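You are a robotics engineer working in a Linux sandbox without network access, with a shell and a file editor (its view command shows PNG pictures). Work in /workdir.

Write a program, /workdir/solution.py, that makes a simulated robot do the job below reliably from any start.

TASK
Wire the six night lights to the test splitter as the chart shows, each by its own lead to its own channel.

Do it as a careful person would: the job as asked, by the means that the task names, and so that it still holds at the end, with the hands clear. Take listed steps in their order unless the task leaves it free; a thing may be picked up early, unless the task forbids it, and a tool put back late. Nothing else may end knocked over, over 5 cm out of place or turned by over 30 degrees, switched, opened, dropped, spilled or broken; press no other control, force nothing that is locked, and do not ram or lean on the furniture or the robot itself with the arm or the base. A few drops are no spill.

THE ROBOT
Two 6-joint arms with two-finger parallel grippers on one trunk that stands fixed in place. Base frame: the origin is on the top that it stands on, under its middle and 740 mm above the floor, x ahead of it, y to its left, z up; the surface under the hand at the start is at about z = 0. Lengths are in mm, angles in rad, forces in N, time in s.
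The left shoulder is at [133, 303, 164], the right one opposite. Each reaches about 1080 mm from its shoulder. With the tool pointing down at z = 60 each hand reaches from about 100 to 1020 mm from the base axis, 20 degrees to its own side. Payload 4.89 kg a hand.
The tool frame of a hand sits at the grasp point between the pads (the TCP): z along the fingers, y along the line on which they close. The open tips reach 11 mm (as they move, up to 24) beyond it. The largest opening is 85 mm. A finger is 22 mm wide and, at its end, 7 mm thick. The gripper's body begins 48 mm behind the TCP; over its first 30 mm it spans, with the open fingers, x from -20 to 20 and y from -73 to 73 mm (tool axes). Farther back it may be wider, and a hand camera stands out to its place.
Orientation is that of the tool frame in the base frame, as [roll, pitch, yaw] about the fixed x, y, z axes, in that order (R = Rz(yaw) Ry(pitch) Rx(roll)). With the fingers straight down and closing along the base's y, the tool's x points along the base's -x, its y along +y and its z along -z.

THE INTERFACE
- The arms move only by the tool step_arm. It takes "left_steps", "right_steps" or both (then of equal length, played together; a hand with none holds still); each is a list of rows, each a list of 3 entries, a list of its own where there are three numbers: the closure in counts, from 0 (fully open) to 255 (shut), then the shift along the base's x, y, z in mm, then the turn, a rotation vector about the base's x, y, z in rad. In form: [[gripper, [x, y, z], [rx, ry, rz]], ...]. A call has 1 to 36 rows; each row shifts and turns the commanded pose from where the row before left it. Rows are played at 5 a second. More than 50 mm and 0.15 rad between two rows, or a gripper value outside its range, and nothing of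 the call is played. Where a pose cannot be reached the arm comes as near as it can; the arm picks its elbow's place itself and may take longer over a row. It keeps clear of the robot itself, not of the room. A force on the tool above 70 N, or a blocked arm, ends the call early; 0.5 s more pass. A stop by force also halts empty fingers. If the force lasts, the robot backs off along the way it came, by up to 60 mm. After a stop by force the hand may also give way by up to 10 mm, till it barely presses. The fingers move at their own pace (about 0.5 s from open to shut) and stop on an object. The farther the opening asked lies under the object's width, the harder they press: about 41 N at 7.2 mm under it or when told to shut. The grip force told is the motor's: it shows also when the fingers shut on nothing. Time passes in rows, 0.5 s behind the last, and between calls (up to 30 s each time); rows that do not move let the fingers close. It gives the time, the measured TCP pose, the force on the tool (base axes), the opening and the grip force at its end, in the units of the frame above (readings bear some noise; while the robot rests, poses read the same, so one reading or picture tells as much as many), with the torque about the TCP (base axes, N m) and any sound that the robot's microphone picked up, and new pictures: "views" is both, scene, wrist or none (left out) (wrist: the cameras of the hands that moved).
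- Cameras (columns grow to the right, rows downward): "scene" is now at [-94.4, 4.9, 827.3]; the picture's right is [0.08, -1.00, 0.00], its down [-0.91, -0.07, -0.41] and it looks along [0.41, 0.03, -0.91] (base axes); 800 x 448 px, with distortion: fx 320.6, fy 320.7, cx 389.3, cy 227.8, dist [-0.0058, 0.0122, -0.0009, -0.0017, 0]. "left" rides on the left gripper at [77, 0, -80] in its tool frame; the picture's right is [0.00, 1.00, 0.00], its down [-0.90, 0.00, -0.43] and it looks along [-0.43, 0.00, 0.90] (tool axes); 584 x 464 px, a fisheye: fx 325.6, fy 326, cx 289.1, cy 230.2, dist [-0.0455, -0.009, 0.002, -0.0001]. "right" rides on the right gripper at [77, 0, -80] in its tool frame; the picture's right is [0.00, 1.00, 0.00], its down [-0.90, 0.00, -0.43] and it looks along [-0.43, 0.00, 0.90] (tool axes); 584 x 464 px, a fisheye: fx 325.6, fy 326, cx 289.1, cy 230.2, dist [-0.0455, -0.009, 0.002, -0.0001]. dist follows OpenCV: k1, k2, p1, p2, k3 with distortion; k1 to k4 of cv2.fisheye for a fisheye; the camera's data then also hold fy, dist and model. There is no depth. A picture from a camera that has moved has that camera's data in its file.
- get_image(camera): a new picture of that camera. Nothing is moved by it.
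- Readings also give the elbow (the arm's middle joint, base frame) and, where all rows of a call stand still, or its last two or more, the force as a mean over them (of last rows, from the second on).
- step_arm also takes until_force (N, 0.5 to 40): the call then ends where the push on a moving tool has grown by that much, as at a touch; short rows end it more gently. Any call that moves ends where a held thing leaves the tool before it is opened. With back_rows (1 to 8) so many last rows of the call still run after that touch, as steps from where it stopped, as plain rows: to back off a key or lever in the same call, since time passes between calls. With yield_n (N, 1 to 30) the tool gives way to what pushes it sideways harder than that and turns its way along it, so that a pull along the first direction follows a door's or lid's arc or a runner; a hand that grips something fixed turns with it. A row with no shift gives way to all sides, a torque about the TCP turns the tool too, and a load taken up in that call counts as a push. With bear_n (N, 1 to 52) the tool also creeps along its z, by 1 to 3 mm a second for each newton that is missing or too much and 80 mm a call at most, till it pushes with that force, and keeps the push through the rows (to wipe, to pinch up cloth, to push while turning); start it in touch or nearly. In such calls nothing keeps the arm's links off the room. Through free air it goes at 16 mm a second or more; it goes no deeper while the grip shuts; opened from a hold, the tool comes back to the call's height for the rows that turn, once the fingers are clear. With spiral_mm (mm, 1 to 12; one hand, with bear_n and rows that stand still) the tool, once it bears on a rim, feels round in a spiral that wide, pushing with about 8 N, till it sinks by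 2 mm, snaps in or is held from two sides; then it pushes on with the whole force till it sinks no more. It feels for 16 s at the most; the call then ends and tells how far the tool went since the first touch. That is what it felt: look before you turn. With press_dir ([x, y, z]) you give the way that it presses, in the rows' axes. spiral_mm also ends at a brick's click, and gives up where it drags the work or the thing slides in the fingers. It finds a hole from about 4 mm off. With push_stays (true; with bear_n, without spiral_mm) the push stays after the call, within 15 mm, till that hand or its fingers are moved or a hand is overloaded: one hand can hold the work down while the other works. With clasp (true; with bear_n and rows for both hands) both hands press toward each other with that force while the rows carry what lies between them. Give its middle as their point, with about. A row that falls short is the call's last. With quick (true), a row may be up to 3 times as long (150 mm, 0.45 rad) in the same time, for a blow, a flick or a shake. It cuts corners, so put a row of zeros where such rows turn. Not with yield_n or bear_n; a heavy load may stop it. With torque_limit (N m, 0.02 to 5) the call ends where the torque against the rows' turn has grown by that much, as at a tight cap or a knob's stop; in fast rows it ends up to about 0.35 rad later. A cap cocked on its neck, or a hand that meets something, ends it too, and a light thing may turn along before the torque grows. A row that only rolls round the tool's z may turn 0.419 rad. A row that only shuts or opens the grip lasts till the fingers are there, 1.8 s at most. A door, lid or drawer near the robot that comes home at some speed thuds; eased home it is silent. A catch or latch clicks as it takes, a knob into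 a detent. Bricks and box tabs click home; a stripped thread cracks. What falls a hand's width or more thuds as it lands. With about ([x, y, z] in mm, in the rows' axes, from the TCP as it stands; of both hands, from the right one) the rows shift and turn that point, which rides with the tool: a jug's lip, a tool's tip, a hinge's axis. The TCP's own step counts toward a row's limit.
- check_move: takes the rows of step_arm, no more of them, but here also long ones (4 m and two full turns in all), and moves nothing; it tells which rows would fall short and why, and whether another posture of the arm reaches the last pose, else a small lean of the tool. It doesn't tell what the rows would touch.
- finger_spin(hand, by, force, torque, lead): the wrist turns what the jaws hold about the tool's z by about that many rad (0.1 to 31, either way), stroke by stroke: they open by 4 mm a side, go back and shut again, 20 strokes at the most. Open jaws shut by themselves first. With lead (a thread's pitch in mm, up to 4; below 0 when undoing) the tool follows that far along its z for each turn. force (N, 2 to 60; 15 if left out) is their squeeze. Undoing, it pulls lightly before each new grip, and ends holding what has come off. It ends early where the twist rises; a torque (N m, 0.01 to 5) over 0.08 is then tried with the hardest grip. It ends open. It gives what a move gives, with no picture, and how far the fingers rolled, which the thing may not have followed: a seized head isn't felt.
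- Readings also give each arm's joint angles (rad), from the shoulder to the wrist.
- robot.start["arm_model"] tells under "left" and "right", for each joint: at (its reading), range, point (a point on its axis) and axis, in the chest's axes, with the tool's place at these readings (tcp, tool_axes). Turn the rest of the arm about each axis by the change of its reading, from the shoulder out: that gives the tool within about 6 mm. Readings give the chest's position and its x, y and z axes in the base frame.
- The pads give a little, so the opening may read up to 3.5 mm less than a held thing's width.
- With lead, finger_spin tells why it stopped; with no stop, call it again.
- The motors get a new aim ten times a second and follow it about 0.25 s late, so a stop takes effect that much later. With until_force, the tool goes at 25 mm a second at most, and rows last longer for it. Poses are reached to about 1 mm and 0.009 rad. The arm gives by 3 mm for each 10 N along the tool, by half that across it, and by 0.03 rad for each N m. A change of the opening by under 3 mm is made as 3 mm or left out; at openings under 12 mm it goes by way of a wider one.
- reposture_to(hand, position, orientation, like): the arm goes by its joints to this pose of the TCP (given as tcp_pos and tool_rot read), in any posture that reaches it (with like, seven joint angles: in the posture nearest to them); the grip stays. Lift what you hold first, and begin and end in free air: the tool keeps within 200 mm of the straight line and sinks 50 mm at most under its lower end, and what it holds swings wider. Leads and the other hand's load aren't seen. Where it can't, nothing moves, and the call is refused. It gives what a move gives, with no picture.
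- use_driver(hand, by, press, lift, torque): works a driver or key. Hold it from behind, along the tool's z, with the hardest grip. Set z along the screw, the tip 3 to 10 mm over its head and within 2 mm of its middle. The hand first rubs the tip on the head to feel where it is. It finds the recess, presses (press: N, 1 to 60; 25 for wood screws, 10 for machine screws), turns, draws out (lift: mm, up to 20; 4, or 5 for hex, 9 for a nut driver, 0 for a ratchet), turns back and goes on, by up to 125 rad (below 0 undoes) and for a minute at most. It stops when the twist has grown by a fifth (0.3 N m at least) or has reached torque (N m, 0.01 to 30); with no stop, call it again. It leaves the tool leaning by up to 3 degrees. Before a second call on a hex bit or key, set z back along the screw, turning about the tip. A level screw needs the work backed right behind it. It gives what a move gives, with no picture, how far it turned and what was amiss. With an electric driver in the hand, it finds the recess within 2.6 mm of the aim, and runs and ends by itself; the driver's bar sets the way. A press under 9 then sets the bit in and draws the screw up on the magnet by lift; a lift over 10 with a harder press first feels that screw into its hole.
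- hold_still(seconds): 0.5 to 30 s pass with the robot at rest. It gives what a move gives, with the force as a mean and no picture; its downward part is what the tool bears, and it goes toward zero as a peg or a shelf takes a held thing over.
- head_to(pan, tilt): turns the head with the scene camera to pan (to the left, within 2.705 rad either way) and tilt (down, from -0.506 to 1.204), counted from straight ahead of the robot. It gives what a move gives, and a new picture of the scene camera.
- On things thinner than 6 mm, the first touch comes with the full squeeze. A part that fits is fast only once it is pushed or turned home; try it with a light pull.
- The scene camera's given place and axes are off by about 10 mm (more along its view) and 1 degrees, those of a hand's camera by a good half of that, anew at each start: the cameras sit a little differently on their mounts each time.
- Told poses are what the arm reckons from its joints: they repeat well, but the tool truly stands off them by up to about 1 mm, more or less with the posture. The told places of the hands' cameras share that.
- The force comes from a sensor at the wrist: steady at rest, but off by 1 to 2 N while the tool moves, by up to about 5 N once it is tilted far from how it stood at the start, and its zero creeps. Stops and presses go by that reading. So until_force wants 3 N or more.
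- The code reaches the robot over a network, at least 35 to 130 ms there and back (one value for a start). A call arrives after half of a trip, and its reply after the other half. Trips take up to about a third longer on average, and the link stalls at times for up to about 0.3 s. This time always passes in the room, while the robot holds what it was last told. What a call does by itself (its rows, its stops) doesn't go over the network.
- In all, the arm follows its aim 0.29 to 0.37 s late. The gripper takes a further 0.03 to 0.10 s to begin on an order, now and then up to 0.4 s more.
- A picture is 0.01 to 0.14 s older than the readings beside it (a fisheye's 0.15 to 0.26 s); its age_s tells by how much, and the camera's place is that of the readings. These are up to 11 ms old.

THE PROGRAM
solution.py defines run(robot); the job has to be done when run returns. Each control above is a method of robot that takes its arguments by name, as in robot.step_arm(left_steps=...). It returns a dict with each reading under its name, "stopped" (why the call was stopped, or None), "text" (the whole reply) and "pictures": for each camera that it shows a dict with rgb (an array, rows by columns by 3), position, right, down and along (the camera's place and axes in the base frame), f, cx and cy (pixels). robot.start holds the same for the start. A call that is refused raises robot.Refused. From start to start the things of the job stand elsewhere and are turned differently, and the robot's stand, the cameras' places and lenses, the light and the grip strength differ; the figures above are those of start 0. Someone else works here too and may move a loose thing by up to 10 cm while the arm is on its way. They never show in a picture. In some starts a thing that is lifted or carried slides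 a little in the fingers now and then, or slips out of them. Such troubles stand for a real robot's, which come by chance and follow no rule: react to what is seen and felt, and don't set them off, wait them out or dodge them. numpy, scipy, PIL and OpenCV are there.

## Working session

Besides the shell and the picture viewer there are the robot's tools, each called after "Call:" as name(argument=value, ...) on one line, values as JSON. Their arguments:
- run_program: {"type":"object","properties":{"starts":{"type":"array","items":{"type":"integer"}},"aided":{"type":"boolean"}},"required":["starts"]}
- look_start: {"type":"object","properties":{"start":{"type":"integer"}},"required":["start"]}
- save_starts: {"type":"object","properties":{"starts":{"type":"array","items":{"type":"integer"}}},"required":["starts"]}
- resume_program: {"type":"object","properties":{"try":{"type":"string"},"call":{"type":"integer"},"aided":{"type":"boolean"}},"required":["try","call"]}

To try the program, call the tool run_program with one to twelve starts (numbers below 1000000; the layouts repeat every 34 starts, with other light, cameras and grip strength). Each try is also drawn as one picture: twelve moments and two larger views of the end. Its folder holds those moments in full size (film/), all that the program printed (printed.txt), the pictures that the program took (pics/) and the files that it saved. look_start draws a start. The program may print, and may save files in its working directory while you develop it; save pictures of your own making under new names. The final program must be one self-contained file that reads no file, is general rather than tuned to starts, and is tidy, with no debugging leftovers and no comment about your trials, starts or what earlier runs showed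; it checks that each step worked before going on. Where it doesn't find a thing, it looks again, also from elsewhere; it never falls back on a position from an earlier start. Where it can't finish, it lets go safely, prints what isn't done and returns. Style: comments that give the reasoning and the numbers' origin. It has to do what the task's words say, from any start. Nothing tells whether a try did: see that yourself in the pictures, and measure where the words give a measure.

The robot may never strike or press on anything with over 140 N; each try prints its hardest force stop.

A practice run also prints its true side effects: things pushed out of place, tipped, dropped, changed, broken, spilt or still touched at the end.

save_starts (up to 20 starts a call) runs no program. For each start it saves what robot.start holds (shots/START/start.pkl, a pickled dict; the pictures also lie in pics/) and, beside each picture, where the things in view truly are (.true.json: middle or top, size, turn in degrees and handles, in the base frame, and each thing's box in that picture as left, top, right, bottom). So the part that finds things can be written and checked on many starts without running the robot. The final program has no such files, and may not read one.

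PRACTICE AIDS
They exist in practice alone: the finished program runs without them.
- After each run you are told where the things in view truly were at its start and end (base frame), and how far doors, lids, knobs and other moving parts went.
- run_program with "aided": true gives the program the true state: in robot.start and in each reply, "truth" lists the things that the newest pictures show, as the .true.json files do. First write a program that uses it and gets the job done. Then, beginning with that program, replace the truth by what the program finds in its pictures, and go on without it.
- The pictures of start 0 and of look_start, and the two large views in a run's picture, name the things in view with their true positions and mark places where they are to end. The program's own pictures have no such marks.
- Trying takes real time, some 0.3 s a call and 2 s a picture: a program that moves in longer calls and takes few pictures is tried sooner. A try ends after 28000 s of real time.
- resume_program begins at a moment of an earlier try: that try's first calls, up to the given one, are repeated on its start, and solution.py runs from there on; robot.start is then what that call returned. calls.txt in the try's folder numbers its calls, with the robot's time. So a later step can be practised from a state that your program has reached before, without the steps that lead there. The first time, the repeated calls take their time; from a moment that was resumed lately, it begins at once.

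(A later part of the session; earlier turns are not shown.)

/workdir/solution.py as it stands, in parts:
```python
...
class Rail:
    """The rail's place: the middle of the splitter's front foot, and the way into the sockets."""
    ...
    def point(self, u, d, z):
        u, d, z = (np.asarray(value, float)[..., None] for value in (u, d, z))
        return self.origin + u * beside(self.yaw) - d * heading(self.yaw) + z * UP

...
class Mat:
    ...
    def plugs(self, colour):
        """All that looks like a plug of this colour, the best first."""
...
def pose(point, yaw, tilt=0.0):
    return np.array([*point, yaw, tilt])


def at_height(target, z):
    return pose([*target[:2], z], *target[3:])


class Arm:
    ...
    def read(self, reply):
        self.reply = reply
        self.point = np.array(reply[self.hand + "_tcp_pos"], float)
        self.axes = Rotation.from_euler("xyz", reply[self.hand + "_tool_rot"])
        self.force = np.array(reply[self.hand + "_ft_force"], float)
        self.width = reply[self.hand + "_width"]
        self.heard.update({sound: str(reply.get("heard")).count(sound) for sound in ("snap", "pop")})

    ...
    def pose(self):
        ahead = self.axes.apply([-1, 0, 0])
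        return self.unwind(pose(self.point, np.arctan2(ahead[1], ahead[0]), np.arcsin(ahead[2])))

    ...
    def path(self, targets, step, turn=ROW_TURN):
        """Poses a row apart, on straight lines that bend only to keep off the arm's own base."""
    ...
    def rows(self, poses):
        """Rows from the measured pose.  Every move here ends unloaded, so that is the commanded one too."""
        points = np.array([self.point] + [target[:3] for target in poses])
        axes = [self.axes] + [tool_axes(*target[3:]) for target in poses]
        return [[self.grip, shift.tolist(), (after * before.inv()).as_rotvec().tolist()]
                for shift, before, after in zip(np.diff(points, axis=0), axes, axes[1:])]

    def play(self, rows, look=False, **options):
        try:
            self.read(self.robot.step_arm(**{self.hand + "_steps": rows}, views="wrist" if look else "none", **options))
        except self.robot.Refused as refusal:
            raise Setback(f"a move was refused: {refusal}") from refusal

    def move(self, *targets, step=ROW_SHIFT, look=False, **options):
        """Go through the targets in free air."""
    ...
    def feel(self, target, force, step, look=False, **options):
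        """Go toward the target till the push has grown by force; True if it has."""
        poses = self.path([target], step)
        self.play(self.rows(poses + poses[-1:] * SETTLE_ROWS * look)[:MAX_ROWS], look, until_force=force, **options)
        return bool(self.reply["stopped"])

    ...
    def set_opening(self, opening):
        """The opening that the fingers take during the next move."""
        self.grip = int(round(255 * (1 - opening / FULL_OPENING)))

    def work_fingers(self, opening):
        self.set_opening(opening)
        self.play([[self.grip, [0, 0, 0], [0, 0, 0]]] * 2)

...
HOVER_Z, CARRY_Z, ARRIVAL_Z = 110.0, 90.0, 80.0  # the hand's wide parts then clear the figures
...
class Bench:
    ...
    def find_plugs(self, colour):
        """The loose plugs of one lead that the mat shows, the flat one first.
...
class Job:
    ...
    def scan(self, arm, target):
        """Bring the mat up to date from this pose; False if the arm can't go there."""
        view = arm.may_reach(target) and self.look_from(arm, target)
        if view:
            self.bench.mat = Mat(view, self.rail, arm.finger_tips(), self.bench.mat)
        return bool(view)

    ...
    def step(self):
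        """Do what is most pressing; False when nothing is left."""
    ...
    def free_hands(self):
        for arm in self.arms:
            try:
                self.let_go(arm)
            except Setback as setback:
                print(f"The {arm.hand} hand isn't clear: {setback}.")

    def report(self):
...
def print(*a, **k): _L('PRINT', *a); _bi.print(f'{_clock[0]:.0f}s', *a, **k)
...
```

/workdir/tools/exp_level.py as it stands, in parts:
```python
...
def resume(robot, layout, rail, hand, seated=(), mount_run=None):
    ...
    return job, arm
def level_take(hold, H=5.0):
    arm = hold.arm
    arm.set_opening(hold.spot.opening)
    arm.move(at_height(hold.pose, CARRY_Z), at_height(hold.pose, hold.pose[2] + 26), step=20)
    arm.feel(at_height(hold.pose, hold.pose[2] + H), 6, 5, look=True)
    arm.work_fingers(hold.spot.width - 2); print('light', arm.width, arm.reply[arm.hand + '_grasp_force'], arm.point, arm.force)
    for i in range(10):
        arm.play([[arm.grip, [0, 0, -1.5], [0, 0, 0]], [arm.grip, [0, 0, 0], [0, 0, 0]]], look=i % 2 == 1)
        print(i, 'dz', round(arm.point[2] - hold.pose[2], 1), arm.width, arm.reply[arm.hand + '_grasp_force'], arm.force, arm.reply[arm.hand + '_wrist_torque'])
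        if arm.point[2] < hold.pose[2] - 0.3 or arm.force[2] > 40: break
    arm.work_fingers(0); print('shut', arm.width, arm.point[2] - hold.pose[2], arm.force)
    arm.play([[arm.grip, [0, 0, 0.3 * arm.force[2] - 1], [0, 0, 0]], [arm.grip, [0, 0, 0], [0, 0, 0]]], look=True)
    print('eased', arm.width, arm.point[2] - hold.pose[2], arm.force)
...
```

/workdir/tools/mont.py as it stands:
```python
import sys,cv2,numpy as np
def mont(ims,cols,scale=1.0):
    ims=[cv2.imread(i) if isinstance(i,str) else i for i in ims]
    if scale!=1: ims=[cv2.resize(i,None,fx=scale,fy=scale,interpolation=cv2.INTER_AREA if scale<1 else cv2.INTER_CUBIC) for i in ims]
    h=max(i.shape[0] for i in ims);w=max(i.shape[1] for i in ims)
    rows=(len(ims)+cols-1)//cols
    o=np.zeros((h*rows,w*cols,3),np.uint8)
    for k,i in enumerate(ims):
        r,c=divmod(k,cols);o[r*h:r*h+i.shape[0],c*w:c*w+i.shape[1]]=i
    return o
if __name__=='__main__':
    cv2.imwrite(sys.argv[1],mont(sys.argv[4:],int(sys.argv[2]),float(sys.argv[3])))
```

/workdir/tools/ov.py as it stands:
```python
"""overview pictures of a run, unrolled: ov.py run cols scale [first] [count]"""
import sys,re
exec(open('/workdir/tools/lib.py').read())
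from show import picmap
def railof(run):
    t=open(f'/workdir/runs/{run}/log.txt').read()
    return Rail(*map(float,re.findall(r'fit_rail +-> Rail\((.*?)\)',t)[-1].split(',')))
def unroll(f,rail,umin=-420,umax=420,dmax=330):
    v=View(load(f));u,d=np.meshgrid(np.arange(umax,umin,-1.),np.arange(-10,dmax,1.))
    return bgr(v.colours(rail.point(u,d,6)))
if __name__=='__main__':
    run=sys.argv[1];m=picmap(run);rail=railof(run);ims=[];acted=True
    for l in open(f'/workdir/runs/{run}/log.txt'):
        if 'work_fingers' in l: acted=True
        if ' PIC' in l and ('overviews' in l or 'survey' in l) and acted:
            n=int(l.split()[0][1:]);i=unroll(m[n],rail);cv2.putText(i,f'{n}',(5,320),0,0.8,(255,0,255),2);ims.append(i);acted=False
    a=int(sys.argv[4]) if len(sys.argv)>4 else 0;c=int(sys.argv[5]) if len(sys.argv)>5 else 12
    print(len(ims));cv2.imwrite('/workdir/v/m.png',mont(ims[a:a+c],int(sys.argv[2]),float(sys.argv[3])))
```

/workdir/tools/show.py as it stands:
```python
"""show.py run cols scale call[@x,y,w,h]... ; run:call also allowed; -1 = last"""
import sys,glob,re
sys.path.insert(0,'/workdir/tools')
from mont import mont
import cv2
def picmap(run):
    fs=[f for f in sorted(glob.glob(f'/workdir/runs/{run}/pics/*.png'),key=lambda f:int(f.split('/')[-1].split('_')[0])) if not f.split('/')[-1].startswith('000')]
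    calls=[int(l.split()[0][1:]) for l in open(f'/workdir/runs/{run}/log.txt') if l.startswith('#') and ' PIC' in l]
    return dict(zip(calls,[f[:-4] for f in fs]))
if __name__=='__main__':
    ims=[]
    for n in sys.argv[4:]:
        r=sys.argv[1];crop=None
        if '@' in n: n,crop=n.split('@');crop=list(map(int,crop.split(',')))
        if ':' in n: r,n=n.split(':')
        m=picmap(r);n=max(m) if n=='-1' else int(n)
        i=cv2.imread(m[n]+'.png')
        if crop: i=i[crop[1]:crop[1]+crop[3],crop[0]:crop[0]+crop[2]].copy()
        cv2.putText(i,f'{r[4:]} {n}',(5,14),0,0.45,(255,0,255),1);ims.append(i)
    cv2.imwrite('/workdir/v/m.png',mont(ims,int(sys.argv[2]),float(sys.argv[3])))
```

Call:
resume_program(try="runs/016_start14", call=29, aided=true)

```text
start 14: the program ran to its end; ended at 175 s after 33 calls; force stops 0; side effects: none; picture: runs/017_start14/film.png
truly, at the start (base frame, mm): black lead middle [349.0, 72.0, 2.0]; black flat plug middle [284.0, 165.0, 6.0], turned -149.0 degrees; black round plug middle [318.0, 186.0, 6.0], turned -149.0 degrees; red lead middle [238.0, 189.0, 2.0]; red flat plug middle [174.0, 287.0, 6.0], turned -157.0 degrees; red round plug middle [211.0, 303.0, 6.0], turned -157.0 degrees; blue lead middle [292.0, -251.0, 2.0]; blue flat plug middle [281.0, -137.0, 6.0], turned 179.0 degrees; blue round plug middle [321.0, -138.0, 6.0], turned 179.0 degrees; yellow lead middle [190.0, -145.0, 2.0]; yellow flat plug middle [124.0, -48.0, 6.0], turned -155.0 degrees; yellow round plug middle [158.0, -33.0, 6.0], turned -158.0 degrees; white lead middle [192.0, -31.0, 2.0]; white flat plug middle [130.0, 69.0, 6.0], turned -158.0 degrees; white round plug middle [168.0, 83.0, 6.0], turned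 -158.0 degrees; green lead middle [322.0, 183.0, 7.0]
truly, at the end (base frame, mm): black lead middle [349.0, 72.0, 2.0]; black flat plug middle [284.0, 165.0, 6.0], turned -149.0 degrees; black round plug middle [318.0, 186.0, 6.0], turned -149.0 degrees; red lead middle [238.0, 189.0, 2.0]; red flat plug middle [174.0, 287.0, 6.0], turned -157.0 degrees; red round plug middle [211.0, 303.0, 6.0], turned -157.0 degrees; blue lead middle [292.0, -251.0, 2.0]; blue flat plug middle [281.0, -137.0, 6.0], turned 179.0 degrees; blue round plug middle [321.0, -138.0, 6.0], turned 179.0 degrees; yellow lead middle [191.0, -144.0, 2.0]; yellow flat plug middle [124.0, -47.0, 6.0], turned -153.0 degrees; yellow round plug middle [157.0, -33.0, 6.0], turned -157.0 degrees; white lead middle [192.0, -31.0, 2.0]; white flat plug middle [130.0, 69.0, 6.0], turned -158.0 degrees; white round plug middle [167.0, 83.0, 6.0], turned -159.0 degrees; green lead middle [255.0, -50.0, 10.0]
108s light 16.8 20.6 [249.8  54.5  30.4] [-0.5  1.1 -0.1]
110s 0 dz 4.8 16.8 20.0 [-0.7  1.3  2.8] [-0.16, -0.1, 0.0]
111s 1 dz 4.7 16.8 20.2 [-2.2 -0.4  8.7] [-0.16, -0.14, -0.01]
112s 2 dz 4.7 16.8 19.5 [-2.4 -0.8 11. ] [-0.19, -0.14, -0.02]
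113s 3 dz 4.4 16.8 20.5 [-3.2 -1.3 13.1] [-0.2, -0.16, -0.02]
114s 4 dz 2.8 16.8 20.5 [-3.8 -1.8 14. ] [-0.21, -0.08, -0.03]
116s 5 dz 1.6 16.8 20.4 [-4.1  1.1 13.2] [-0.17, -0.12, 0.01]
117s 6 dz 0.2 16.8 19.9 [-3.2 -2.2 14.6] [-0.11, -0.08, -0.02]
118s 7 dz 0.1 16.8 19.4 [-4.  -0.5 17.9] [-0.12, 0.05, -0.02]
119s 8 dz 0.1 16.8 20.2 [-4.3 -1.4 20.9] [-0.1, 0.08, -0.02]
120s 9 dz -1.1 16.8 20.2 [-4.2 -1.6 23.7] [-0.16, 0.12, -0.01]
122s shut 16.8 -1.1999999999999993 [-5.2 -1.9 25.9]
123s eased 16.8 -1.1000000000000014 [1.3 3.6 4.7]
```

```bash
cd /workdir; cut -c1-220 runs/017_start14/log.txt | grep -v PRINT; python3 tools/show.py 017_start14 4 1.0 $(grep " PIC" runs/017_start14/log.txt | awk -F'[# ]' '{printf "%s@140,130,320,330 ", $2}')
```

```text
#2 98.9s move<look_from<scan r [249.   55.5 110.3] F[0.4 0.4 0.9] w85.2 PIC
   = find_mount  -> [[-3.88  2.5   0.68 -0.    0.01  0.  ] 0.81]
   = find_plugs  -> [<green flat [252.  56.] 18 s0.85>]
   = plan  -> <right green flat ->3 at [249.6  55.   25.5] yaw 18 tilt 0 open 25.0 shift -2.5 cost 0.6 land [ 260. -275.] tc9.2>
#6 101.8s move<look_from<scan<close_in r [250.4  55.  110.4] F[ 0.7  0.7 -0.1] w85.2 PIC
   = find_mount  -> [[-3.65  3.15  0.39 -0.    0.    0.  ] 0.87]
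   = find_plugs  -> [<green flat [252.  55.] 16 s0.85>]
   = plan  -> <right green flat ->3 at [249.6  54.3  25.5] yaw 16 tilt 0 open 25.0 shift -2.5 cost 1.0 land [ 260. -275.] tc9.2>
#9 104.7s move<level_take r [248.7  54.5  51.2] F[0.6 0.8 0.4] w25.2
#10 106.9s feel<level_take r [249.8  54.4  30.4] F[-0.4  1.3  0.1] w25.2 uf6 PIC
#11 108.5s work_fingers<level_take r [249.8  54.5  30.4] F[-0.5  1.1 -0.1] w16.8
#12 109.7s level_take r [249.8  54.6  30.3] F[-0.7  1.3  2.8] w16.8
#13 110.8s level_take r [249.8  54.6  30.2] F[-2.2 -0.4  8.7] w16.8 PIC
#14 112.0s level_take r [249.8  54.7  30.2] F[-2.4 -0.8 11. ] w16.8
#15 113.2s level_take r [249.8  54.8  29.9] F[-3.2 -1.3 13.1] w16.8 PIC
#16 114.4s level_take r [249.5  54.9  28.3] F[-3.8 -1.8 14. ] w16.8
#17 115.5s level_take r [249.5  54.6  27.1] F[-4.1  1.1 13.2] w16.8 PIC
#18 116.7s level_take r [249.2  54.7  25.7] F[-3.2 -2.2 14.6] w16.8
#19 117.9s level_take r [249.4  54.7  25.6] F[-4.  -0.5 17.9] w16.8 PIC
#20 119.1s level_take r [249.5  54.8  25.6] F[-4.3 -1.4 20.9] w16.8
#21 120.2s level_take r [250.   55.1  24.4] F[-4.2 -1.6 23.7] w16.8 PIC
#22 121.6s work_fingers<level_take r [250.2  55.3  24.3] F[-5.2 -1.9 25.9] w16.8
#23 122.8s level_take r [250.2  55.1  24.4] F[1.3 3.6 4.7] w16.8 PIC
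#24 155.1s move<carry r [ 300.7 -275.2  477.6] F[ 0.1  1.5 -0.7] w16.8 uf6
#25 159.9s move r [352.8  47.4  80.9] F[ 0.3  0.7 -0.6] w16.8
#26 161.4s move<carry<sight_socket<plug_in r [359.   64.6  80. ] F[-1.3  0.7 -0.4] w16.8 uf6 tip[-11.57   0.31  28.63] rot[ 0.  -0.2  0. ]
#27 163.8s feel<sight_socket<plug_in r [358.2  64.6  51. ] F[ 0.   0.3 -0.3] w16.8 uf8 tip[-12.37   0.31  -0.37] rot[ 0.  -0.2  0. ] PIC
   = find_socket 3 [0.12 0.05] 0.85 Rail(394.77,79.81,-0.00059)
#28 165.2s feel<plug_in r [365.8  63.7  51.9] F[-0.5  0.8  0. ] w16.8 uf6 tip[-5.01 -0.51  0.38] rot[-0.2  0.2  0.5]
#29 167.8s feel<push<push<plug_in r [374.6  64.6  52.2] F[0.1 0.2 0.1] w16.8 uf12 STOP tip[3.62 0.48 0.47] rot[-0.2  0.7  0.7]
#30 169.9s feel<push<push<plug_in r [377.7  64.2  52.2] F[ 5.4  1.2 -2. ] w16.8 uf19 STOP tip[6.65 0.14 0.37] rot[-0.1  0.9  0.8]
#31 172.8s feel<push<push<plug_in r [379.5  64.3  52.4] F[-1.6  0.7 -0.1] w16.8 uf27 STOP HEARD snap tip[8.26 0.22 0.34] rot[0.1 1.5 0.6]
#32 174.1s work_fingers<let_go<plug_in r [379.3  64.3  52.3] F[-0.5  0.5  0.1] w22.8 tip[8.29 0.22 0.52] rot[-0.1  0.8  0.7]
#33 175.3s move<rise<let_go<plug_in r [379.7  64.3 109.6] F[ 0.6  0.9 -0.1] w22.8 tip[ 8.7   0.21 57.84] rot[0.  0.7 0.6]
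```

View /workdir/v/m.png

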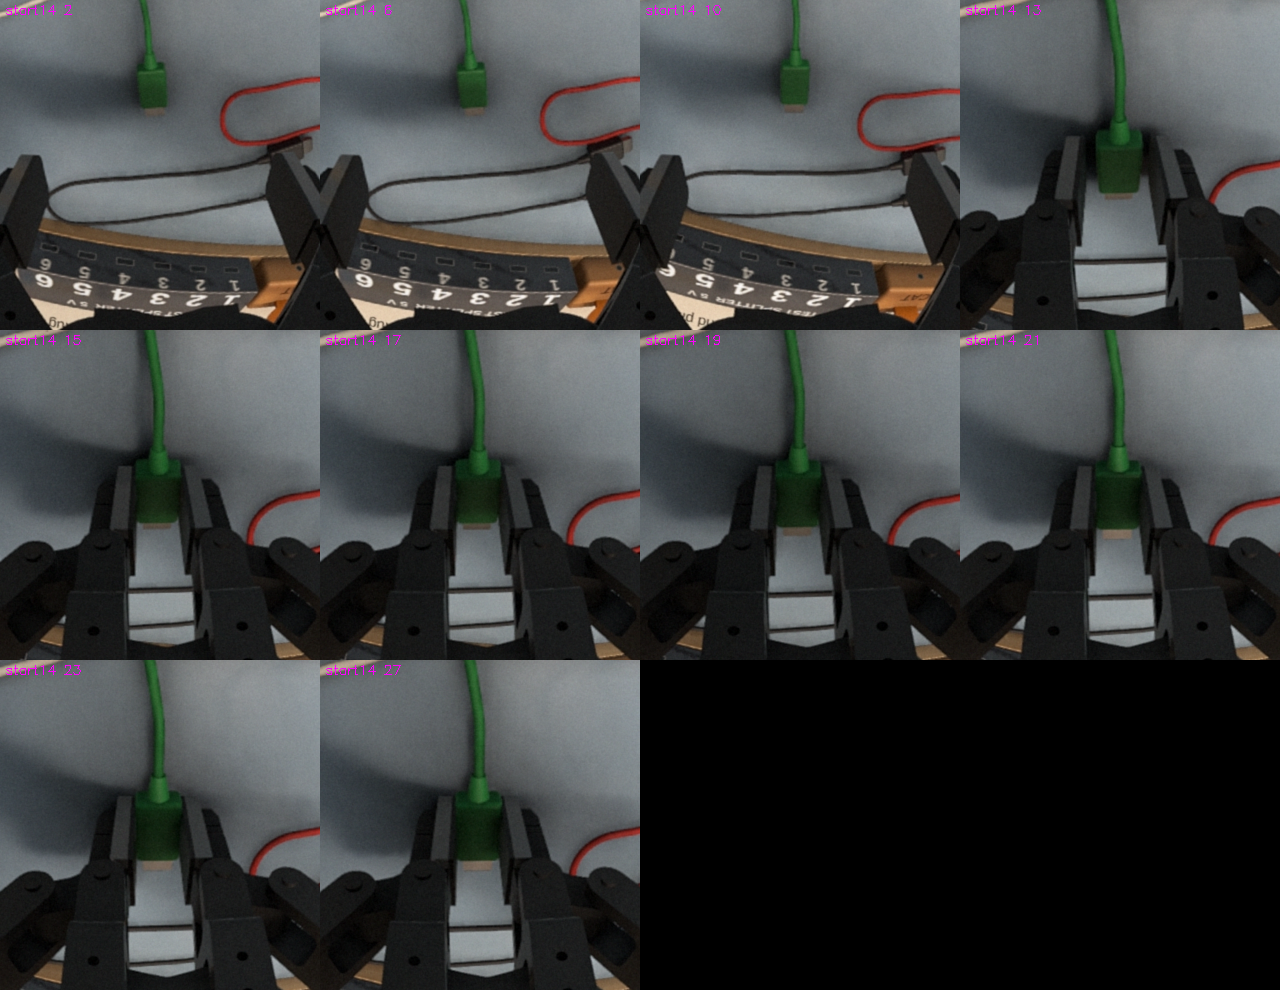

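```bash
cd /workdir; python3 - <<'EOF'
s=open('tools/exp_level.py').read()
s=s[:s.index('def level_take')]
open('tools/exp_base.py','w').write(s)
open('tools/exp_level2.py','w').write('''
def level_take(hold, H=6.0):
    arm = hold.arm
    if not hold.spot.plug or hold.pose[2] > 40: return _take(hold)
    arm.set_opening(hold.spot.opening)
    arm.move(at_height(hold.pose, CARRY_Z), at_height(hold.pose, hold.pose[2] + 26), step=20)
    arm.feel(at_height(hold.pose, hold.pose[2] + H), 6, 5)
    arm.work_fingers(hold.spot.width - 2); print('light', arm.width, arm.reply[arm.hand + '_grasp_force'], arm.point, arm.force)
    arm.play([[arm.grip, [0, 0, 0], [0, 0, 0]]], look=True)
    aim = hold.pose[2] - 8
    arm.play(arm.rows(arm.path([at_height(hold.pose, aim)], 2)), look=True)
    print('pressed dz', round(arm.point[2] - hold.pose[2], 1), arm.width, arm.reply[arm.hand + '_grasp_force'], arm.force)
    arm.play([[arm.grip, [0, 0, arm.point[2] - aim], [0, 0, 0]]], look=True)
    print('eased dz', round(arm.point[2] - hold.pose[2], 1), arm.width, arm.reply[arm.hand + '_grasp_force'], arm.force)
    arm.work_fingers(0); print('shut', arm.width, arm.point[2] - hold.pose[2], arm.force)
_take = Job.take
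def run(robot):
    global _CAP
    _CAP = 1500
    job, arm = resume(robot, 4, Rail(394.56,480.67,-0.00165), 'right', (0,1,2,3,4,6,7,8,9,11))
    Job.take = staticmethod(level_take)
    job.scan(arm, arm.pose())
    job.bench.plugs['white'] = job.bench.find_plugs('white')
    try:
      for i in range(8):
        try:
            if not job.step(): break
        except Setback as s: print(s); job.free_hands()
    except _Cap: print('CAP')
    job.report()
''')
EOF
cat src/[a-z]_*.py tools/exp_base.py tools/exp_level2.py > solution.py; python3 -m py_compile solution.py; rm -rf __pycache__
```

```text
(no output)
```

Call:
resume_program(try="runs/016_start38", call=497, aided=true)

```text
start 38: the program ran to its end; ended at 1398 s after 146 calls; force stops 0; side effects: none; picture: runs/018_start38/film.png
truly, at the start (base frame, mm): black lead middle [336.0, 398.0, 2.0]; black flat plug middle [280.0, 500.0, 6.0], turned -161.0 degrees; black round plug middle [318.0, 513.0, 6.0], turned -161.0 degrees; red lead middle [61.0, 611.0, 2.0]; red flat plug middle [54.0, 727.0, 6.0], turned 173.0 degrees; red round plug middle [94.0, 723.0, 6.0], turned 173.0 degrees; blue lead middle [348.0, 190.0, 2.0]; blue flat plug middle [331.0, 306.0, 6.0], turned 178.0 degrees; blue round plug middle [371.0, 305.0, 6.0], turned 178.0 degrees; yellow lead middle [240.0, 205.0, 2.0]; yellow flat plug middle [163.0, 293.0, 6.0], turned -149.0 degrees; yellow round plug middle [197.0, 314.0, 6.0], turned -149.0 degrees; white lead middle [212.0, 382.0, 2.0]; white flat plug middle [189.0, 499.0, 6.0], turned 167.0 degrees; white round plug middle [228.0, 490.0, 6.0], turned 167.0 degrees; green lead middle [358.0, 631.0, 2.0]
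truly, at the end (base frame, mm): black lead middle [305.0, 674.0, 13.0]; black flat plug middle [380.0, 528.0, 32.0], turned -93.0 degrees; black round plug middle [381.0, 818.0, 33.0], turned 91.0 degrees; red lead middle [291.0, 610.0, 28.0]; red flat plug middle [381.0, 495.0, 33.0], turned 90.0 degrees; red round plug middle [381.0, 725.0, 33.0], turned 90.0 degrees; blue lead middle [271.0, 596.0, 23.0]; blue flat plug middle [381.0, 557.0, 33.0], turned 90.0 degrees; blue round plug middle [381.0, 632.0, 33.0], turned -89.0 degrees; yellow lead middle [272.0, 364.0, 14.0]; yellow flat plug middle [381.0, 434.0, 33.0], turned 89.0 degrees; yellow round plug middle [381.0, 329.0, 33.0], turned 88.0 degrees; white lead middle [289.0, 310.0, 19.0]; white flat plug middle [381.0, 402.0, 33.0], turned 90.0 degrees; white round plug middle [381.0, 235.0, 33.0], turned 89.0 degrees; green lead middle [317.0, 302.0, 15.0]
1067s light 12.0 19.2 [254.4 325.9  31.9] [-0.9  0.8  0.9]
1070s pressed dz 2.3 11.5 20.6 [-5.3 -2.5 20. ]
1071s eased dz 1.2 11.5 19.1 [-1.3  0.8 -0.4]
1072s shut 11.5 1.3000000000000007 [-1.3  0.6 -0.2]
1318s light 17.2 19.6 [ 60.6 152.5  31.9] [0.1 1.  0.8]
1321s pressed dz -0.2 16.8 20.1 [ 0.8  6.4 23.6]
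1322s eased dz -0.4 16.8 19.5 [0.4 0.4 1.6]
1324s shut 16.8 -0.3999999999999986 [0.2 0.6 0.7]
1398s Not done: the yellow lead's round plug.
```

```bash
cd /workdir; cut -c1-200 runs/018_start38/log.txt | grep -v "check " | head -170
```

```text
#2 1052.1s move<look_from<scan r [254.  327.7 110.6] F[-1.3  0.2 -0.8] w85.2 PIC
   = find_mount  -> [[ 2.   -1.27  4.66  0.    0.01  0.  ] 0.91]
   = find_plugs  -> [<white flat [185. 468.] 71 s0.67 err[-0.1,0.3,1] z6> <white round [257. 326.] 13 s0.80 err[0.7,-0.2,3] z11>]
#4 1056.0s move<look_from<scan<survey r [294.  280.6 279.7] F[-1.   0.7 -0.1] w85.2 PIC
   = find_plugs  -> [<white flat [183. 469.] 73 s0.76 err[0.2,1.8,3] z6> <white round [256. 327.] 9 s0.81 err[0.2,0.8,-1] z11>]
   = next_lead  -> white
   = plan  -> <right white round ->10 at [253.6 326.5  25.5] yaw 9 tilt 0 open 20.0 shift -2.5 cost 12.0 land [ 20. 150.] tc4.5>
#9 1059.9s move<look_from<scan<close_in r [253.9 326.4 110.5] F[-0.9  0.7  0.5] w85.2 PIC
   = find_plugs  -> [<white flat [185. 468.] 72 s0.69 err[0.1,0.5,2] z6> <white round [257. 326.] 12 s0.81 err[0.9,0.2,2] z11>]
   = plan  -> <right white round ->10 at [254.5 325.8  25.5] yaw 12 tilt 0 open 20.0 shift -2.5 cost 12.0 land [ 20. 150.] tc4.5>
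#13 1063.4s move<level_take r [253.9 326.4  51.3] F[-0.7  0.4  0.2] w20.0
#14 1065.0s feel<level_take r [254.5 325.9  31.6] F[-1.1  0.9 -0.4] w20.0 uf6
#15 1066.6s work_fingers<level_take r [254.4 325.9  31.9] F[-0.9  0.8  0.9] w12.0
PRINT light 12.0 19.2 [254.4 325.9  31.9] [-0.9  0.8  0.9]
#16 1067.6s level_take<_devstep r [254.5 325.9  31.8] F[-0.8  0.8  0.8] w12.0 PIC inhand[-1.6 -0.1 20.8] tilt66
#17 1069.9s level_take<_devstep r [253.7 327.1  27.8] F[-5.3 -2.5 20. ] w11.5 PIC inhand[-1.1 -0.6 17.8] tilt74
PRINT pressed dz 2.3 11.5 20.6 [-5.3 -2.5 20. ]
#18 1070.9s level_take<_devstep r [255.4 325.6  26.7] F[-1.3  0.8 -0.4] w11.5 PIC inhand[-0.7  0.2 16.7] tilt77
PRINT eased dz 1.2 11.5 19.1 [-1.3  0.8 -0.4]
#19 1072.3s work_fingers<level_take r [255.4 325.7  26.8] F[-1.3  0.6 -0.2] w11.5
PRINT shut 11.5 1.3000000000000007 [-1.3  0.6 -0.2]
#20 1100.0s move<carry r [ 61.6 150.5 480.6] F[0.  0.9 0.5] w11.5 uf6
#21 1104.7s move<_devstep r [351.6 246.8  80.3] F[-1.4  0.3  0.2] w11.5
#22 1106.0s move<carry<sight_socket<plug_in r [357.9 236.1  79.5] F[-0.6  0.9 -1.1] w11.5 uf6 tip[-12.19   0.36  25.65] rot[-0.4  0.1  0.2]
#23 1108.4s feel<sight_socket<plug_in r [357.9 235.7  54.6] F[-2.   0.9 -0.3] w11.5 uf8 tip[-12.11  -0.01   0.85] rot[ 0.3 -0.1 -0.3] PIC inhand[-1.1 -0.8 16.6] tilt77
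   = find_socket 10 [ 0.25 -0.17] 0.84 Rail(394.56,480.67,-0.00165)
#24 1109.8s feel<plug_in r [364.8 234.5  53.3] F[-2.4  0.6 -0.1] w11.5 uf6 tip[-5.47 -1.06 -0.45] rot[ 0.2 -0.1 -0.3]
#25 1112.0s feel<push<push<plug_in r [373.9 235.2  54.8] F[ 0.9  0.4 -0.3] w11.5 uf12 STOP tip[ 3.63 -0.34  1.05] rot[-0.2 -0.1  0.1]
#26 1114.1s feel<push<push<plug_in r [374.1 235.2  55. ] F[-1.5  0.4 -0.4] w11.5 uf19 STOP tip[ 3.6  -0.29  0.98] rot[-0.2  0.5  0.2]
#27 1116.5s feel<push<push<plug_in r [374.9 235.2  54.9] F[-2.6  0.2 -0.1] w11.5 uf27 STOP tip[ 4.26 -0.21  0.72] rot[0.  0.9 0.2]
#28 1117.7s feel<is_in_mouth<plug_in r [374.6 235.1  54.6] F[-1.9  0.   0.7] w11.5 uf4 STOP tip[ 4.19 -0.33  0.68] rot[0.1 0.3 0.1]
#29 1118.7s move<is_in_mouth<plug_in r [374.7 235.2  54.8] F[-1.2  1.1  0.3] w11.5 tip[ 4.18 -0.23  0.76] rot[-0.   0.6  0.2]
#30 1121.9s feel<push<push<plug_in r [376.8 235.3  55. ] F[-1.8  0.2  0.1] w11.5 uf40 STOP tip[ 5.49 -0.24  0.09] rot[-0.3  2.7  0.2]
#31 1123.3s work_fingers<let_go<plug_in r [376.8 235.3  55. ] F[-1.   0.7  0.6] w17.2 tip[ 5.53 -0.26  0.14] rot[-0.4  2.6  0.2]
#32 1124.5s move<rise<let_go<plug_in r [376.6 235.2 109.8] F[-1.1 -0.1 -1.2] w17.5 tip[ 5.22 -0.19 54.82] rot[0.1 2.9 0.2]
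#34 1125.9s move<look_from<press_home r [352.8 235.2 110. ] F[-0.3  1.1  0.2] w85.2 PIC
#35 1127.3s move<take<level_take<press_home r [352.5 236.2  78.3] F[-0.6  0.7  0.2] w22.0
#36 1129.3s feel<take<level_take<press_home r [352.6 235.2  52.5] F[-0.8  0.4  1. ] w22.0 uf6
#37 1130.7s work_fingers<take<level_take<press_home r [352.5 235.4  52.6] F[-1.   1.1  1.3] w11.5 PIC
#38 1136.0s feel<push<press_home r [372.8 235.4  51.2] F[-31.3  -3.1   0.7] w11.5 uf40 HEARD snap
#39 1137.8s work_fingers<press_home<_devstep r [372.8 235.4  51.2] F[-0.6  0.  -0.1] w22.5
#40 1138.9s move<rise<let_go<press_home r [384.2 235.1 112.2] F[-0.4  0.5 -0.8] w22.5
#41 1139.9s move<rise<let_go<press_home r [373.  235.7 110. ] F[-0.7  0.6 -0.4] w22.5
   = press_home  10 -> None
#43 1142.2s move<look_from<scan<survey r [294.2 280.8 279.3] F[-1.3 -0.1 -0.4] w85.2 PIC
   = find_plugs  -> []
#45 1145.0s move<look_from<scan<survey r [174.9 330.5 279.7] F[-0.3 -0.2 -0.5] w85.2 PIC
   = find_plugs  -> []
#46 1147.1s move<park<give_way_to<look_from<scan r [175.1 330.2 334.1] F[-1.4 -0.3 -0.5] w85.2 !!REACH rm can: row 2 (row 2: the arm would meet the other arm; short by 12.0 mm and 0.035 rad)
#47 1152.2s move<park<give_way_to<look_from<scan r [ 450.2 -644.8  380.9] F[-0.8  0.5 -0.4] w85.2
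#49 1159.7s move<look_from<scan<survey l [293.4 281.1 279.8] F[ 0.2 -0.1  0. ] w85.2 PIC
   = find_mount  -> [[-5.13  1.86  3.2  -0.01 -0.01 -0.  ] 0.90]
   = find_plugs  -> []
   = next_lead  -> white
#51 1162.5s move<look_from<scan<survey<close_in l [295.  280.4 279.7] F[-0.2  0.2  0.4] w85.2 PIC
   = find_plugs  -> []
#53 1165.3s move<look_from<scan<survey<close_in l [294.5 410.3 280.2] F[-0.5 -0.4  0. ] w85.2 PIC
   = find_plugs  -> []
#55 1168.1s move<look_from<scan<survey<close_in l [293.8 550.7 280.2] F[-0.1 -0.7 -0.3] w85.2 PIC
   = find_plugs  -> []
#57 1171.1s move<look_from<scan<survey<close_in l [295.3 700.6 279.3] F[ 0.2 -0.3  0.1] w85.2 PIC
   = find_plugs  -> []
   = plan  -> <left white round ->10 at [378.4 235.5  52.5] yaw -0 tilt 0 open 17.0 shift -2.5 cost 14.0 land [244. 467.] tc6.3>
#61 1176.0s move<look_from<close_in l [378.3 235.1 110.6] F[-0.2  0.7  0.4] w85.2 PIC
#62 1177.3s move<take<level_take l [378.9 235.8  78.9] F[-0.6  0.2  1.1] w16.5
#63 1179.3s feel<take<level_take l [377.8 235.2  52. ] F[0.2 0.9 0.6] w16.5 uf6
#64 1180.6s work_fingers<take<level_take l [377.9 234.8  52. ] F[ 1.6 -2.3  0.7] w11.5 PIC inhand[-3.   0.2 19. ] tilt90
#65 1182.4s move<pull_out l [357.7 236.2  51.7] F[0.2 1.  0.6] w11.5 HEARD pop
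#66 1210.5s move<carry l [285.8 466.4 480. ] F[ 0.1 -0.1 -0.4] w11.5 uf6
#67 1215.3s move<_devstep l [349.5 235.1  80.6] F[-1.   0.4  0.6] w11.5
#68 1216.4s move<carry<sight_socket<plug_in l [357.7 235.8  79.5] F[-0.6  0.7  0.3] w11.5 uf6 tip[-11.22   0.17  27.47] rot[-0.1 -0.2 -0.2]
#69 1218.8s feel<sight_socket<plug_in l [356.5 236.3  53.1] F[0.3 0.7 0.7] w11.5 uf8 tip[-12.48   1.05   1.  ] rot[0.3 0.  0.3] PIC inhand[-3.5  0.6 19.1] tilt90
   = find_socket 10 [-5.27 -2.24] 0.64 Rail(394.56,480.50,-0.00061)
#70 1219.9s feel<plug_in l [359.  233.   52.1] F[-0.4  1.1  0.6] w11.5 uf6 tip[-4.64 -0.96  0.1 ] rot[-0.2 -0.2 -1.4]
#71 1222.5s feel<push<push<plug_in l [370.3 235.1  52. ] F[0.8 2.9 2. ] w12.0 uf12 STOP tip[ 6.59  1.48 -0.1 ] rot[ 0.5 -0.  -1.2]
#72 1225.0s feel<push<push<plug_in l [378.3 235.1  52.1] F[-13.8   3.    6.9] w12.0 uf19 HEARD snap tip[14.39  1.36 -0.26] rot[-0.1  0.6 -1. ]
#73 1226.8s work_fingers<let_go<plug_in l [378.3 235.1  52.1] F[-0.6  0.3  0.2] w17.2 tip[14.36  1.41 -0.31] rot[-0.1  0.7 -0.9]
#74 1228.0s move<rise<let_go<plug_in l [382.  234.5 109.3] F[-0.3  0.3  0. ] w17.2 tip[18.25  0.64 57.15] rot[ 0.1  0.1 -1.4]
#76 1230.5s move<look_from<scan<survey l [293.8 409.8 279.9] F[ 0.1  0.1 -0.6] w85.2 PIC
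   = find_plugs  -> [<white flat [181. 373.] 76 s0.74 err[2.2,-10.3,1] z6>]
   = next_lead  -> white
#77 1238.1s move<park<give_way_to<find_way<plan l [-286.   709.6  380. ] F[-0.1  0.8  0.8] w85.2
   = plan  -> <left white round ->10 at [373.1 233.6  52.5] yaw -1 tilt 0 open 17.0 shift -2.5 cost 14.0 land [-20. 176.] tc9.5>
#85 1246.6s move<look_from<close_in l [372.9 233.7 109.7] F[-0.3  1.   0.8] w85.2 PIC
#86 1247.8s move<take<level_take l [373.8 234.   79.4] F[-0.5  0.4  1. ] w17.2
#87 1249.7s feel<take<level_take l [373.1 233.6  51.6] F[-0.3  0.4  0.6] w17.2 uf6
#88 1251.1s work_fingers<take<level_take l [373.  234.9  51.5] F[0.5 4.4 0.4] w12.0 PIC inhand[-7.9  0.3 18.5] tilt90
#89 1252.8s move<pull_out l [353.  234.2  51.6] F[0.  0.4 0.5] w12.0 HEARD pop
#90 1285.8s move<carry l [ 21.6 175.5 480. ] F[-0.2 -0.1  0.1] w11.5 uf6
#91 1290.6s move<_devstep l [347.3 217.9  81. ] F[-0.5  0.4  0.6] w11.5
#92 1292.0s move<carry<sight_socket<plug_in l [351.7 233.7  79.5] F[-0.8  0.5  0.5] w11.5 uf6 tip[-12.33  -0.08  27.93] rot[ 0.1 -0.  -1.3]
#93 1294.6s feel<sight_socket<plug_in l [352.  234.7  51.7] F[-0.2  0.6  1.3] w11.5 uf8 tip[-11.94   0.76   0.25] rot[-0.3 -0.3 -1.3] PIC inhand[-7.9 -0.4 17.7] tilt93
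   = find_socket 10 [-0.6  -0.25] 0.94 Rail(394.51,478.21,-0.02191)
#94 1296.0s feel<plug_in l [358.1 233.8  51.4] F[-0.4  0.7  0.4] w11.5 uf6 tip[-5.33  0.24 -0.17] rot[ 0.1 -0.  -1.3]
#95 1299.4s feel<push<push<plug_in l [373.1 235.3  50.7] F[-2.1  0.1  0.2] w11.5 uf12 STOP HEARD snap tip[ 9.41  1.75 -1.22] rot[-0.2  0.8 -1.1]
#96 1300.8s work_fingers<let_go<plug_in l [373.1 235.3  50.7] F[-0.7  0.6 -0.2] w17.2 tip[ 9.41  1.75 -1.22] rot[-0.2  0.8 -1.1]
#97 1301.9s move<rise<let_go<plug_in l [372.7 235.3 110.1] F[-0.1  0.7  0.2] w17.2 tip[ 9.05  1.75 58.23] rot[-0.2  0.7 -1.1]
#99 1304.2s move<look_from<scan<survey l [289.9 279.6 279.8] F[-0.1 -0.2 -0.1] w85.2 PIC
   = find_plugs  -> [<white flat [ 75. 150.] 168 s0.63 err[-13.2,-3.7,4] z6>]
   = next_lead  -> white
   = plan  -> <left white flat ->5 at [ 77.1 149.3  25.5] yaw 168 tilt 0 open 25.0 shift -2.5 cost 0.0>
#103 1311.7s move<look_from<scan<close_in l [ 76.9 150.  109.6] F[0.3 0.4 0.8] w85.2 PIC
   = find_plugs  -> [<white flat [ 58. 153.] 164 s0.67 err[4.1,-2.4,-0] z6>]
   = plan  -> <left white flat ->5 at [ 60.1 152.8  25.5] yaw 164 tilt 0 open 25.0 shift -2.5 cost 0.0>
#106 1314.5s move<level_take l [ 60.3 153.1  51.1] F[-0.3  0.8  1.2] w25.5
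#107 1316.1s feel<level_take l [ 60.6 152.6  31.8] F[0.1 0.8 0.9] w25.5 uf6
#108 1317.6s work_fingers<level_take l [ 60.6 152.5  31.9] F[0.1 1.  0.8] w17.2
PRINT light 17.2 19.6 [ 60.6 152.5  31.9] [0.1 1.  0.8]
#109 1318.6s level_take<_devstep l [ 60.6 152.5  31.9] F[0.2 1.2 0.9] w17.2 PIC inhand[ 0.5  0.4 25.9] tilt90
#110 1321.0s level_take<_devstep l [ 60.8 151.8  25.3] F[ 0.8  6.4 23.6] w16.8 PIC inhand[ 0.  -0.2 19.3] tilt90
PRINT pressed dz -0.2 16.8 20.1 [ 0.8  6.4 23.6]
#111 1321.9s level_take<_devstep l [ 59.7 152.   25.1] F[0.4 0.4 1.6] w16.8 PIC inhand[ 0.3 -0.1 19.1] tilt90
PRINT eased dz -0.4 16.8 19.5 [0.4 0.4 1.6]
#112 1323.7s work_fingers<level_take l [ 59.6 152.   25.1] F[0.2 0.6 0.7] w16.8
PRINT shut 16.8 -0.3999999999999986 [0.2 0.6 0.7]
#113 1327.0s move<carry l [ 59.2 152.7  90.3] F[-0.1  0.6  0.1] w16.8 uf6
#114 1344.9s move<carry<sight_socket<plug_in l [356.5 401.3  80.6] F[-0.3  0.3  0.7] w17.2 uf6 tip[-11.29   0.43  28.62] rot[ 0.3 -0.3 -1.2]
#115 1347.3s feel<sight_socket<plug_in l [356.  401.1  52. ] F[-0.3  0.4  1. ] w17.2 uf8 tip[-11.93   0.11  -0.15] rot[ 0.   0.1 -1.2] PIC inhand[-0.   0.9 19. ] tilt90
   = find_socket 5 [-3.54 -0.1 ] 0.68 Rail(394.50,477.95,-0.02435)
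#116 1348.5s feel<plug_in l [359.2 400.3  52. ] F[-0.4  0.9  0.8] w17.2 uf6 tip[-5.22 -0.18 -0.2 ] rot[ 0.1  0.2 -0.3]
#117 1351.7s feel<push<push<plug_in l [372.3 400.4  51.8] F[-2.   0.6  0.7] w17.2 uf12 STOP tip[ 7.73 -0.14 -0.6 ] rot[-0.   0.7 -0.4]
#118 1353.6s feel<push<push<plug_in l [372.5 399.9  51.2] F[-1.3  0.2  0.6] w17.2 uf19 STOP tip[ 7.79 -0.75 -1.37] rot[-0.2  1.1 -0.5]
#119 1355.8s feel<push<push<plug_in l [372.7 400.   51.5] F[-1.1  0.5  0.1] w17.2 uf27 STOP tip[ 7.85 -0.58 -1.24] rot[ 0.2  1.5 -0.7]
#120 1357.1s feel<is_in_mouth<plug_in l [372.5 401.   52.4] F[-2.6  0.9  3.1] w17.2 uf4 STOP tip[8.02 0.61 0.13] rot[ 0.2  0.4 -0.2]
#121 1358.0s move<is_in_mouth<plug_in l [372.9 401.1  52.7] F[-4.   3.8  8.7] w17.2 tip[ 8.05  0.41 -0.04] rot[-0.2  1.5 -0.6]
#122 1361.6s feel<push<push<plug_in l [383.3 401.7  51.9] F[-41.    9.9  13.9] w17.2 uf40 HEARD snap tip[17.71  1.36 -1.72] rot[ 0.5  3.6 -0.3]
#123 1363.8s work_fingers<let_go<plug_in l [383.2 401.   52.2] F[-0.9 -2.4  1.7] w22.5 tip[17.61  0.66 -1.42] rot[ 0.5  3.6 -0.3]
#124 1365.0s move<rise<let_go<plug_in l [394.7 399.8 108.9] F[0.2 0.4 0. ] w22.8 tip[29.77 -0.97 56.07] rot[-0.2  1.7 -0.8]
#125 1365.9s move<rise<let_go<plug_in l [382.8 400.8 109.9] F[0.3 0.  0.6] w22.8 tip[17.29  0.29 56.37] rot[-0.   3.4 -0.3]
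#127 1368.1s move<look_from<scan<inspect l [397.6 233.2 199.8] F[0.  0.4 0.2] w85.2 PIC
   = filled  yellow 9 -> False
   = filled  white 10 -> True
   = filled  green 11 -> True
#129 1370.8s move<look_from<scan<inspect l [400.1 477.7 200.3] F[-0.2 -0.3 -0.1] w85.2 PIC
   = filled  blue 0 -> True
   = filled  black 1 -> True
   = filled  red 2 -> True
   = filled  green 3 -> True
   = filled  yellow 4 -> True
   = filled  white 5 -> True
#131 1373.6s move<look_from<scan<inspect l [399.6 723.3 199.3] F[-0.3 -0.3 -0.2] w85.2 PIC
   = filled  blue 8 -> True
   = filled  black 6 -> False
   = filled  red 7 -> True
#133 1376.9s move<look_from<press_home l [346.7 326.3 110. ] F[0.  1.1 0.6] w85.2 PIC
#134 1378.2s move<take<level_take<press_home l [347.  326.3  78.6] F[0.  0.6 0.7] w21.5
#135 1380.2s feel<take<level_take<press_home l [347.3 326.2  53. ] F[0.  0.2 1. ] w21.5 uf6
#136 1381.6s work_fingers<take<level_take<press_home l [346.5 326.4  52.6] F[-2.6  0.4  0.7] w2.5 PIC
#137 1383.0s work_fingers<press_home<_devstep l [346.9 326.4  52.7] F[-0.2 -0.1  1. ] w21.5
#138 1384.1s move<rise<let_go<press_home l [346.5 326.3 110.2] F[0.3 0.8 0.2] w21.5
   = press_home  9 -> None
#140 1387.8s move<look_from<press_home l [348.9 816.  109.7] F[-0.6  0.   0.4] w85.2 PIC
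#141 1389.0s move<take<level_take<press_home l [349.1 816.1  78.8] F[0.  0.6 0.8] w22.0
#142 1391.0s feel<take<level_take<press_home l [348.1 816.1  52.5] F[0.  0.6 1.2] w22.0 uf6
#143 1392.4s work_fingers<take<level_take<press_home l [348.1 816.1  52.4] F[-0.5  0.6  1.1] w5.2 PIC
#144 1395.4s feel<push<press_home l [349.4 817.2  52.1] F[0.6 1.8 1.1] w5.5 uf40 STOP
#145 1396.8s work_fingers<press_home<_devstep l [349.3 817.3  52. ] F[0.  0.2 0.9] w22.0
#146 1397.9s move<rise<let_go<press_home l [349.2 817.2 109.9] F[-0.4  0.3 -0.1] w22.0
   = press_home  6 -> None
PRINT Not done: the yellow lead's round plug.
```

```bash
cd /workdir; python3 tools/ov.py 016_start43 2 0.75 7 10
```

```text
25
```

View /workdir/v/m.png

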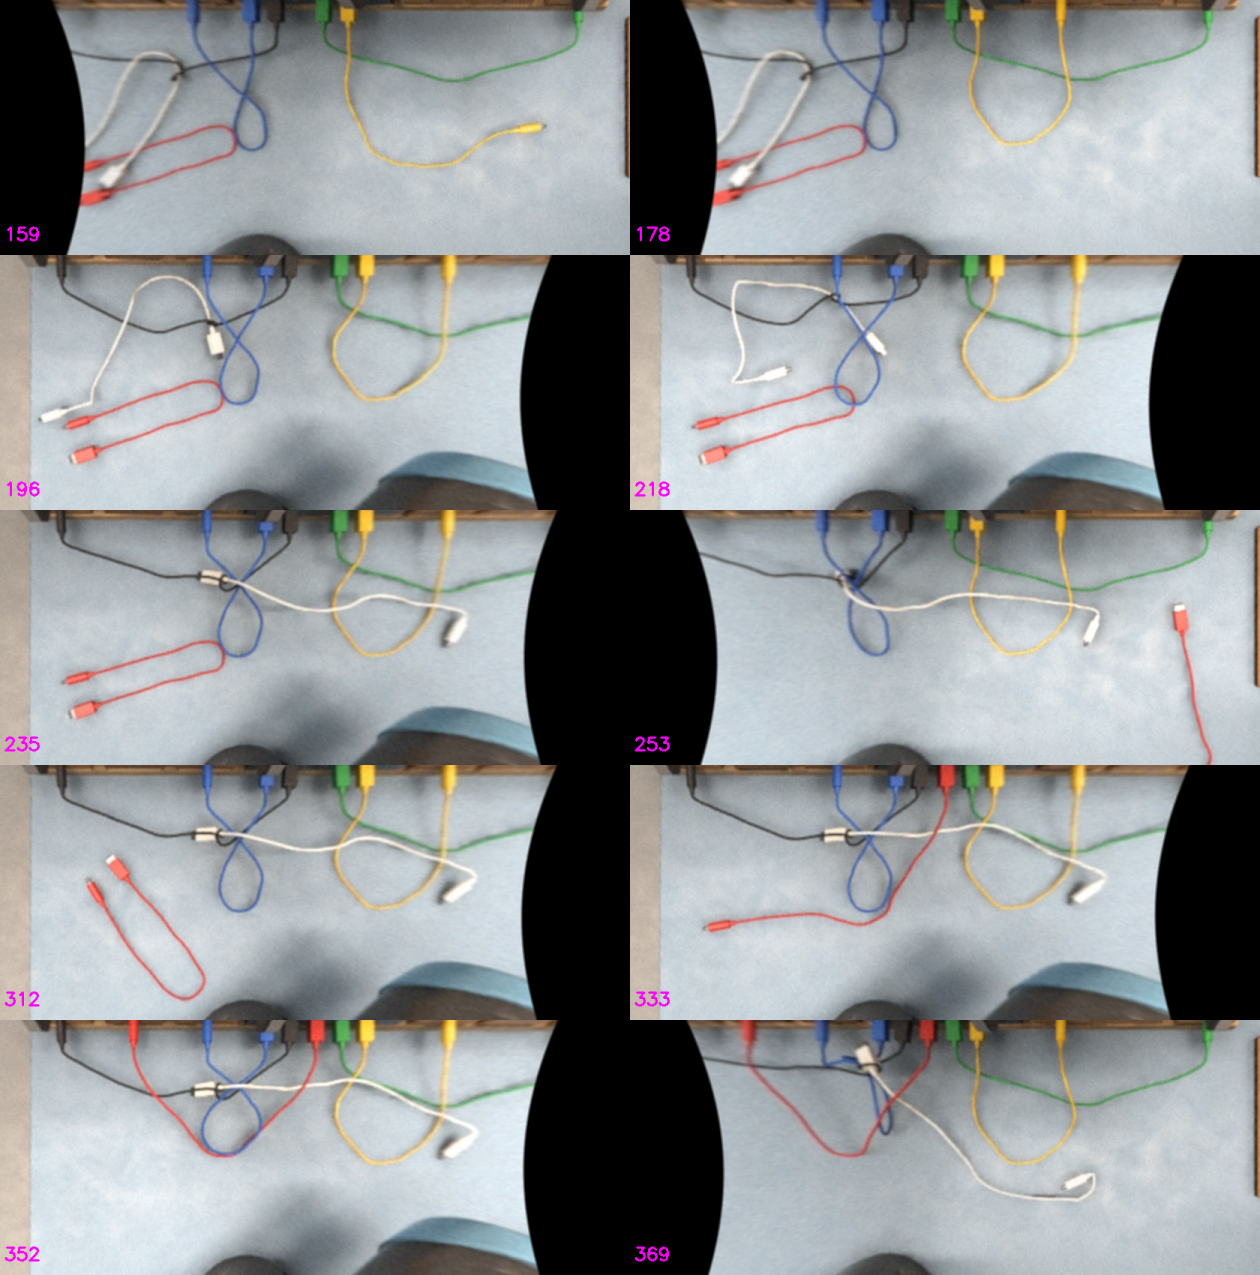

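```bash
cd /workdir; python3 tools/show.py 016_start43 3 0.75 $(grep " PIC" runs/016_start43/log.txt | grep -v "take\|sight" | awk -F'[# ]' '$2>5 && $2<85 {printf "%s ", $2}')
```

```text
(no output)
```

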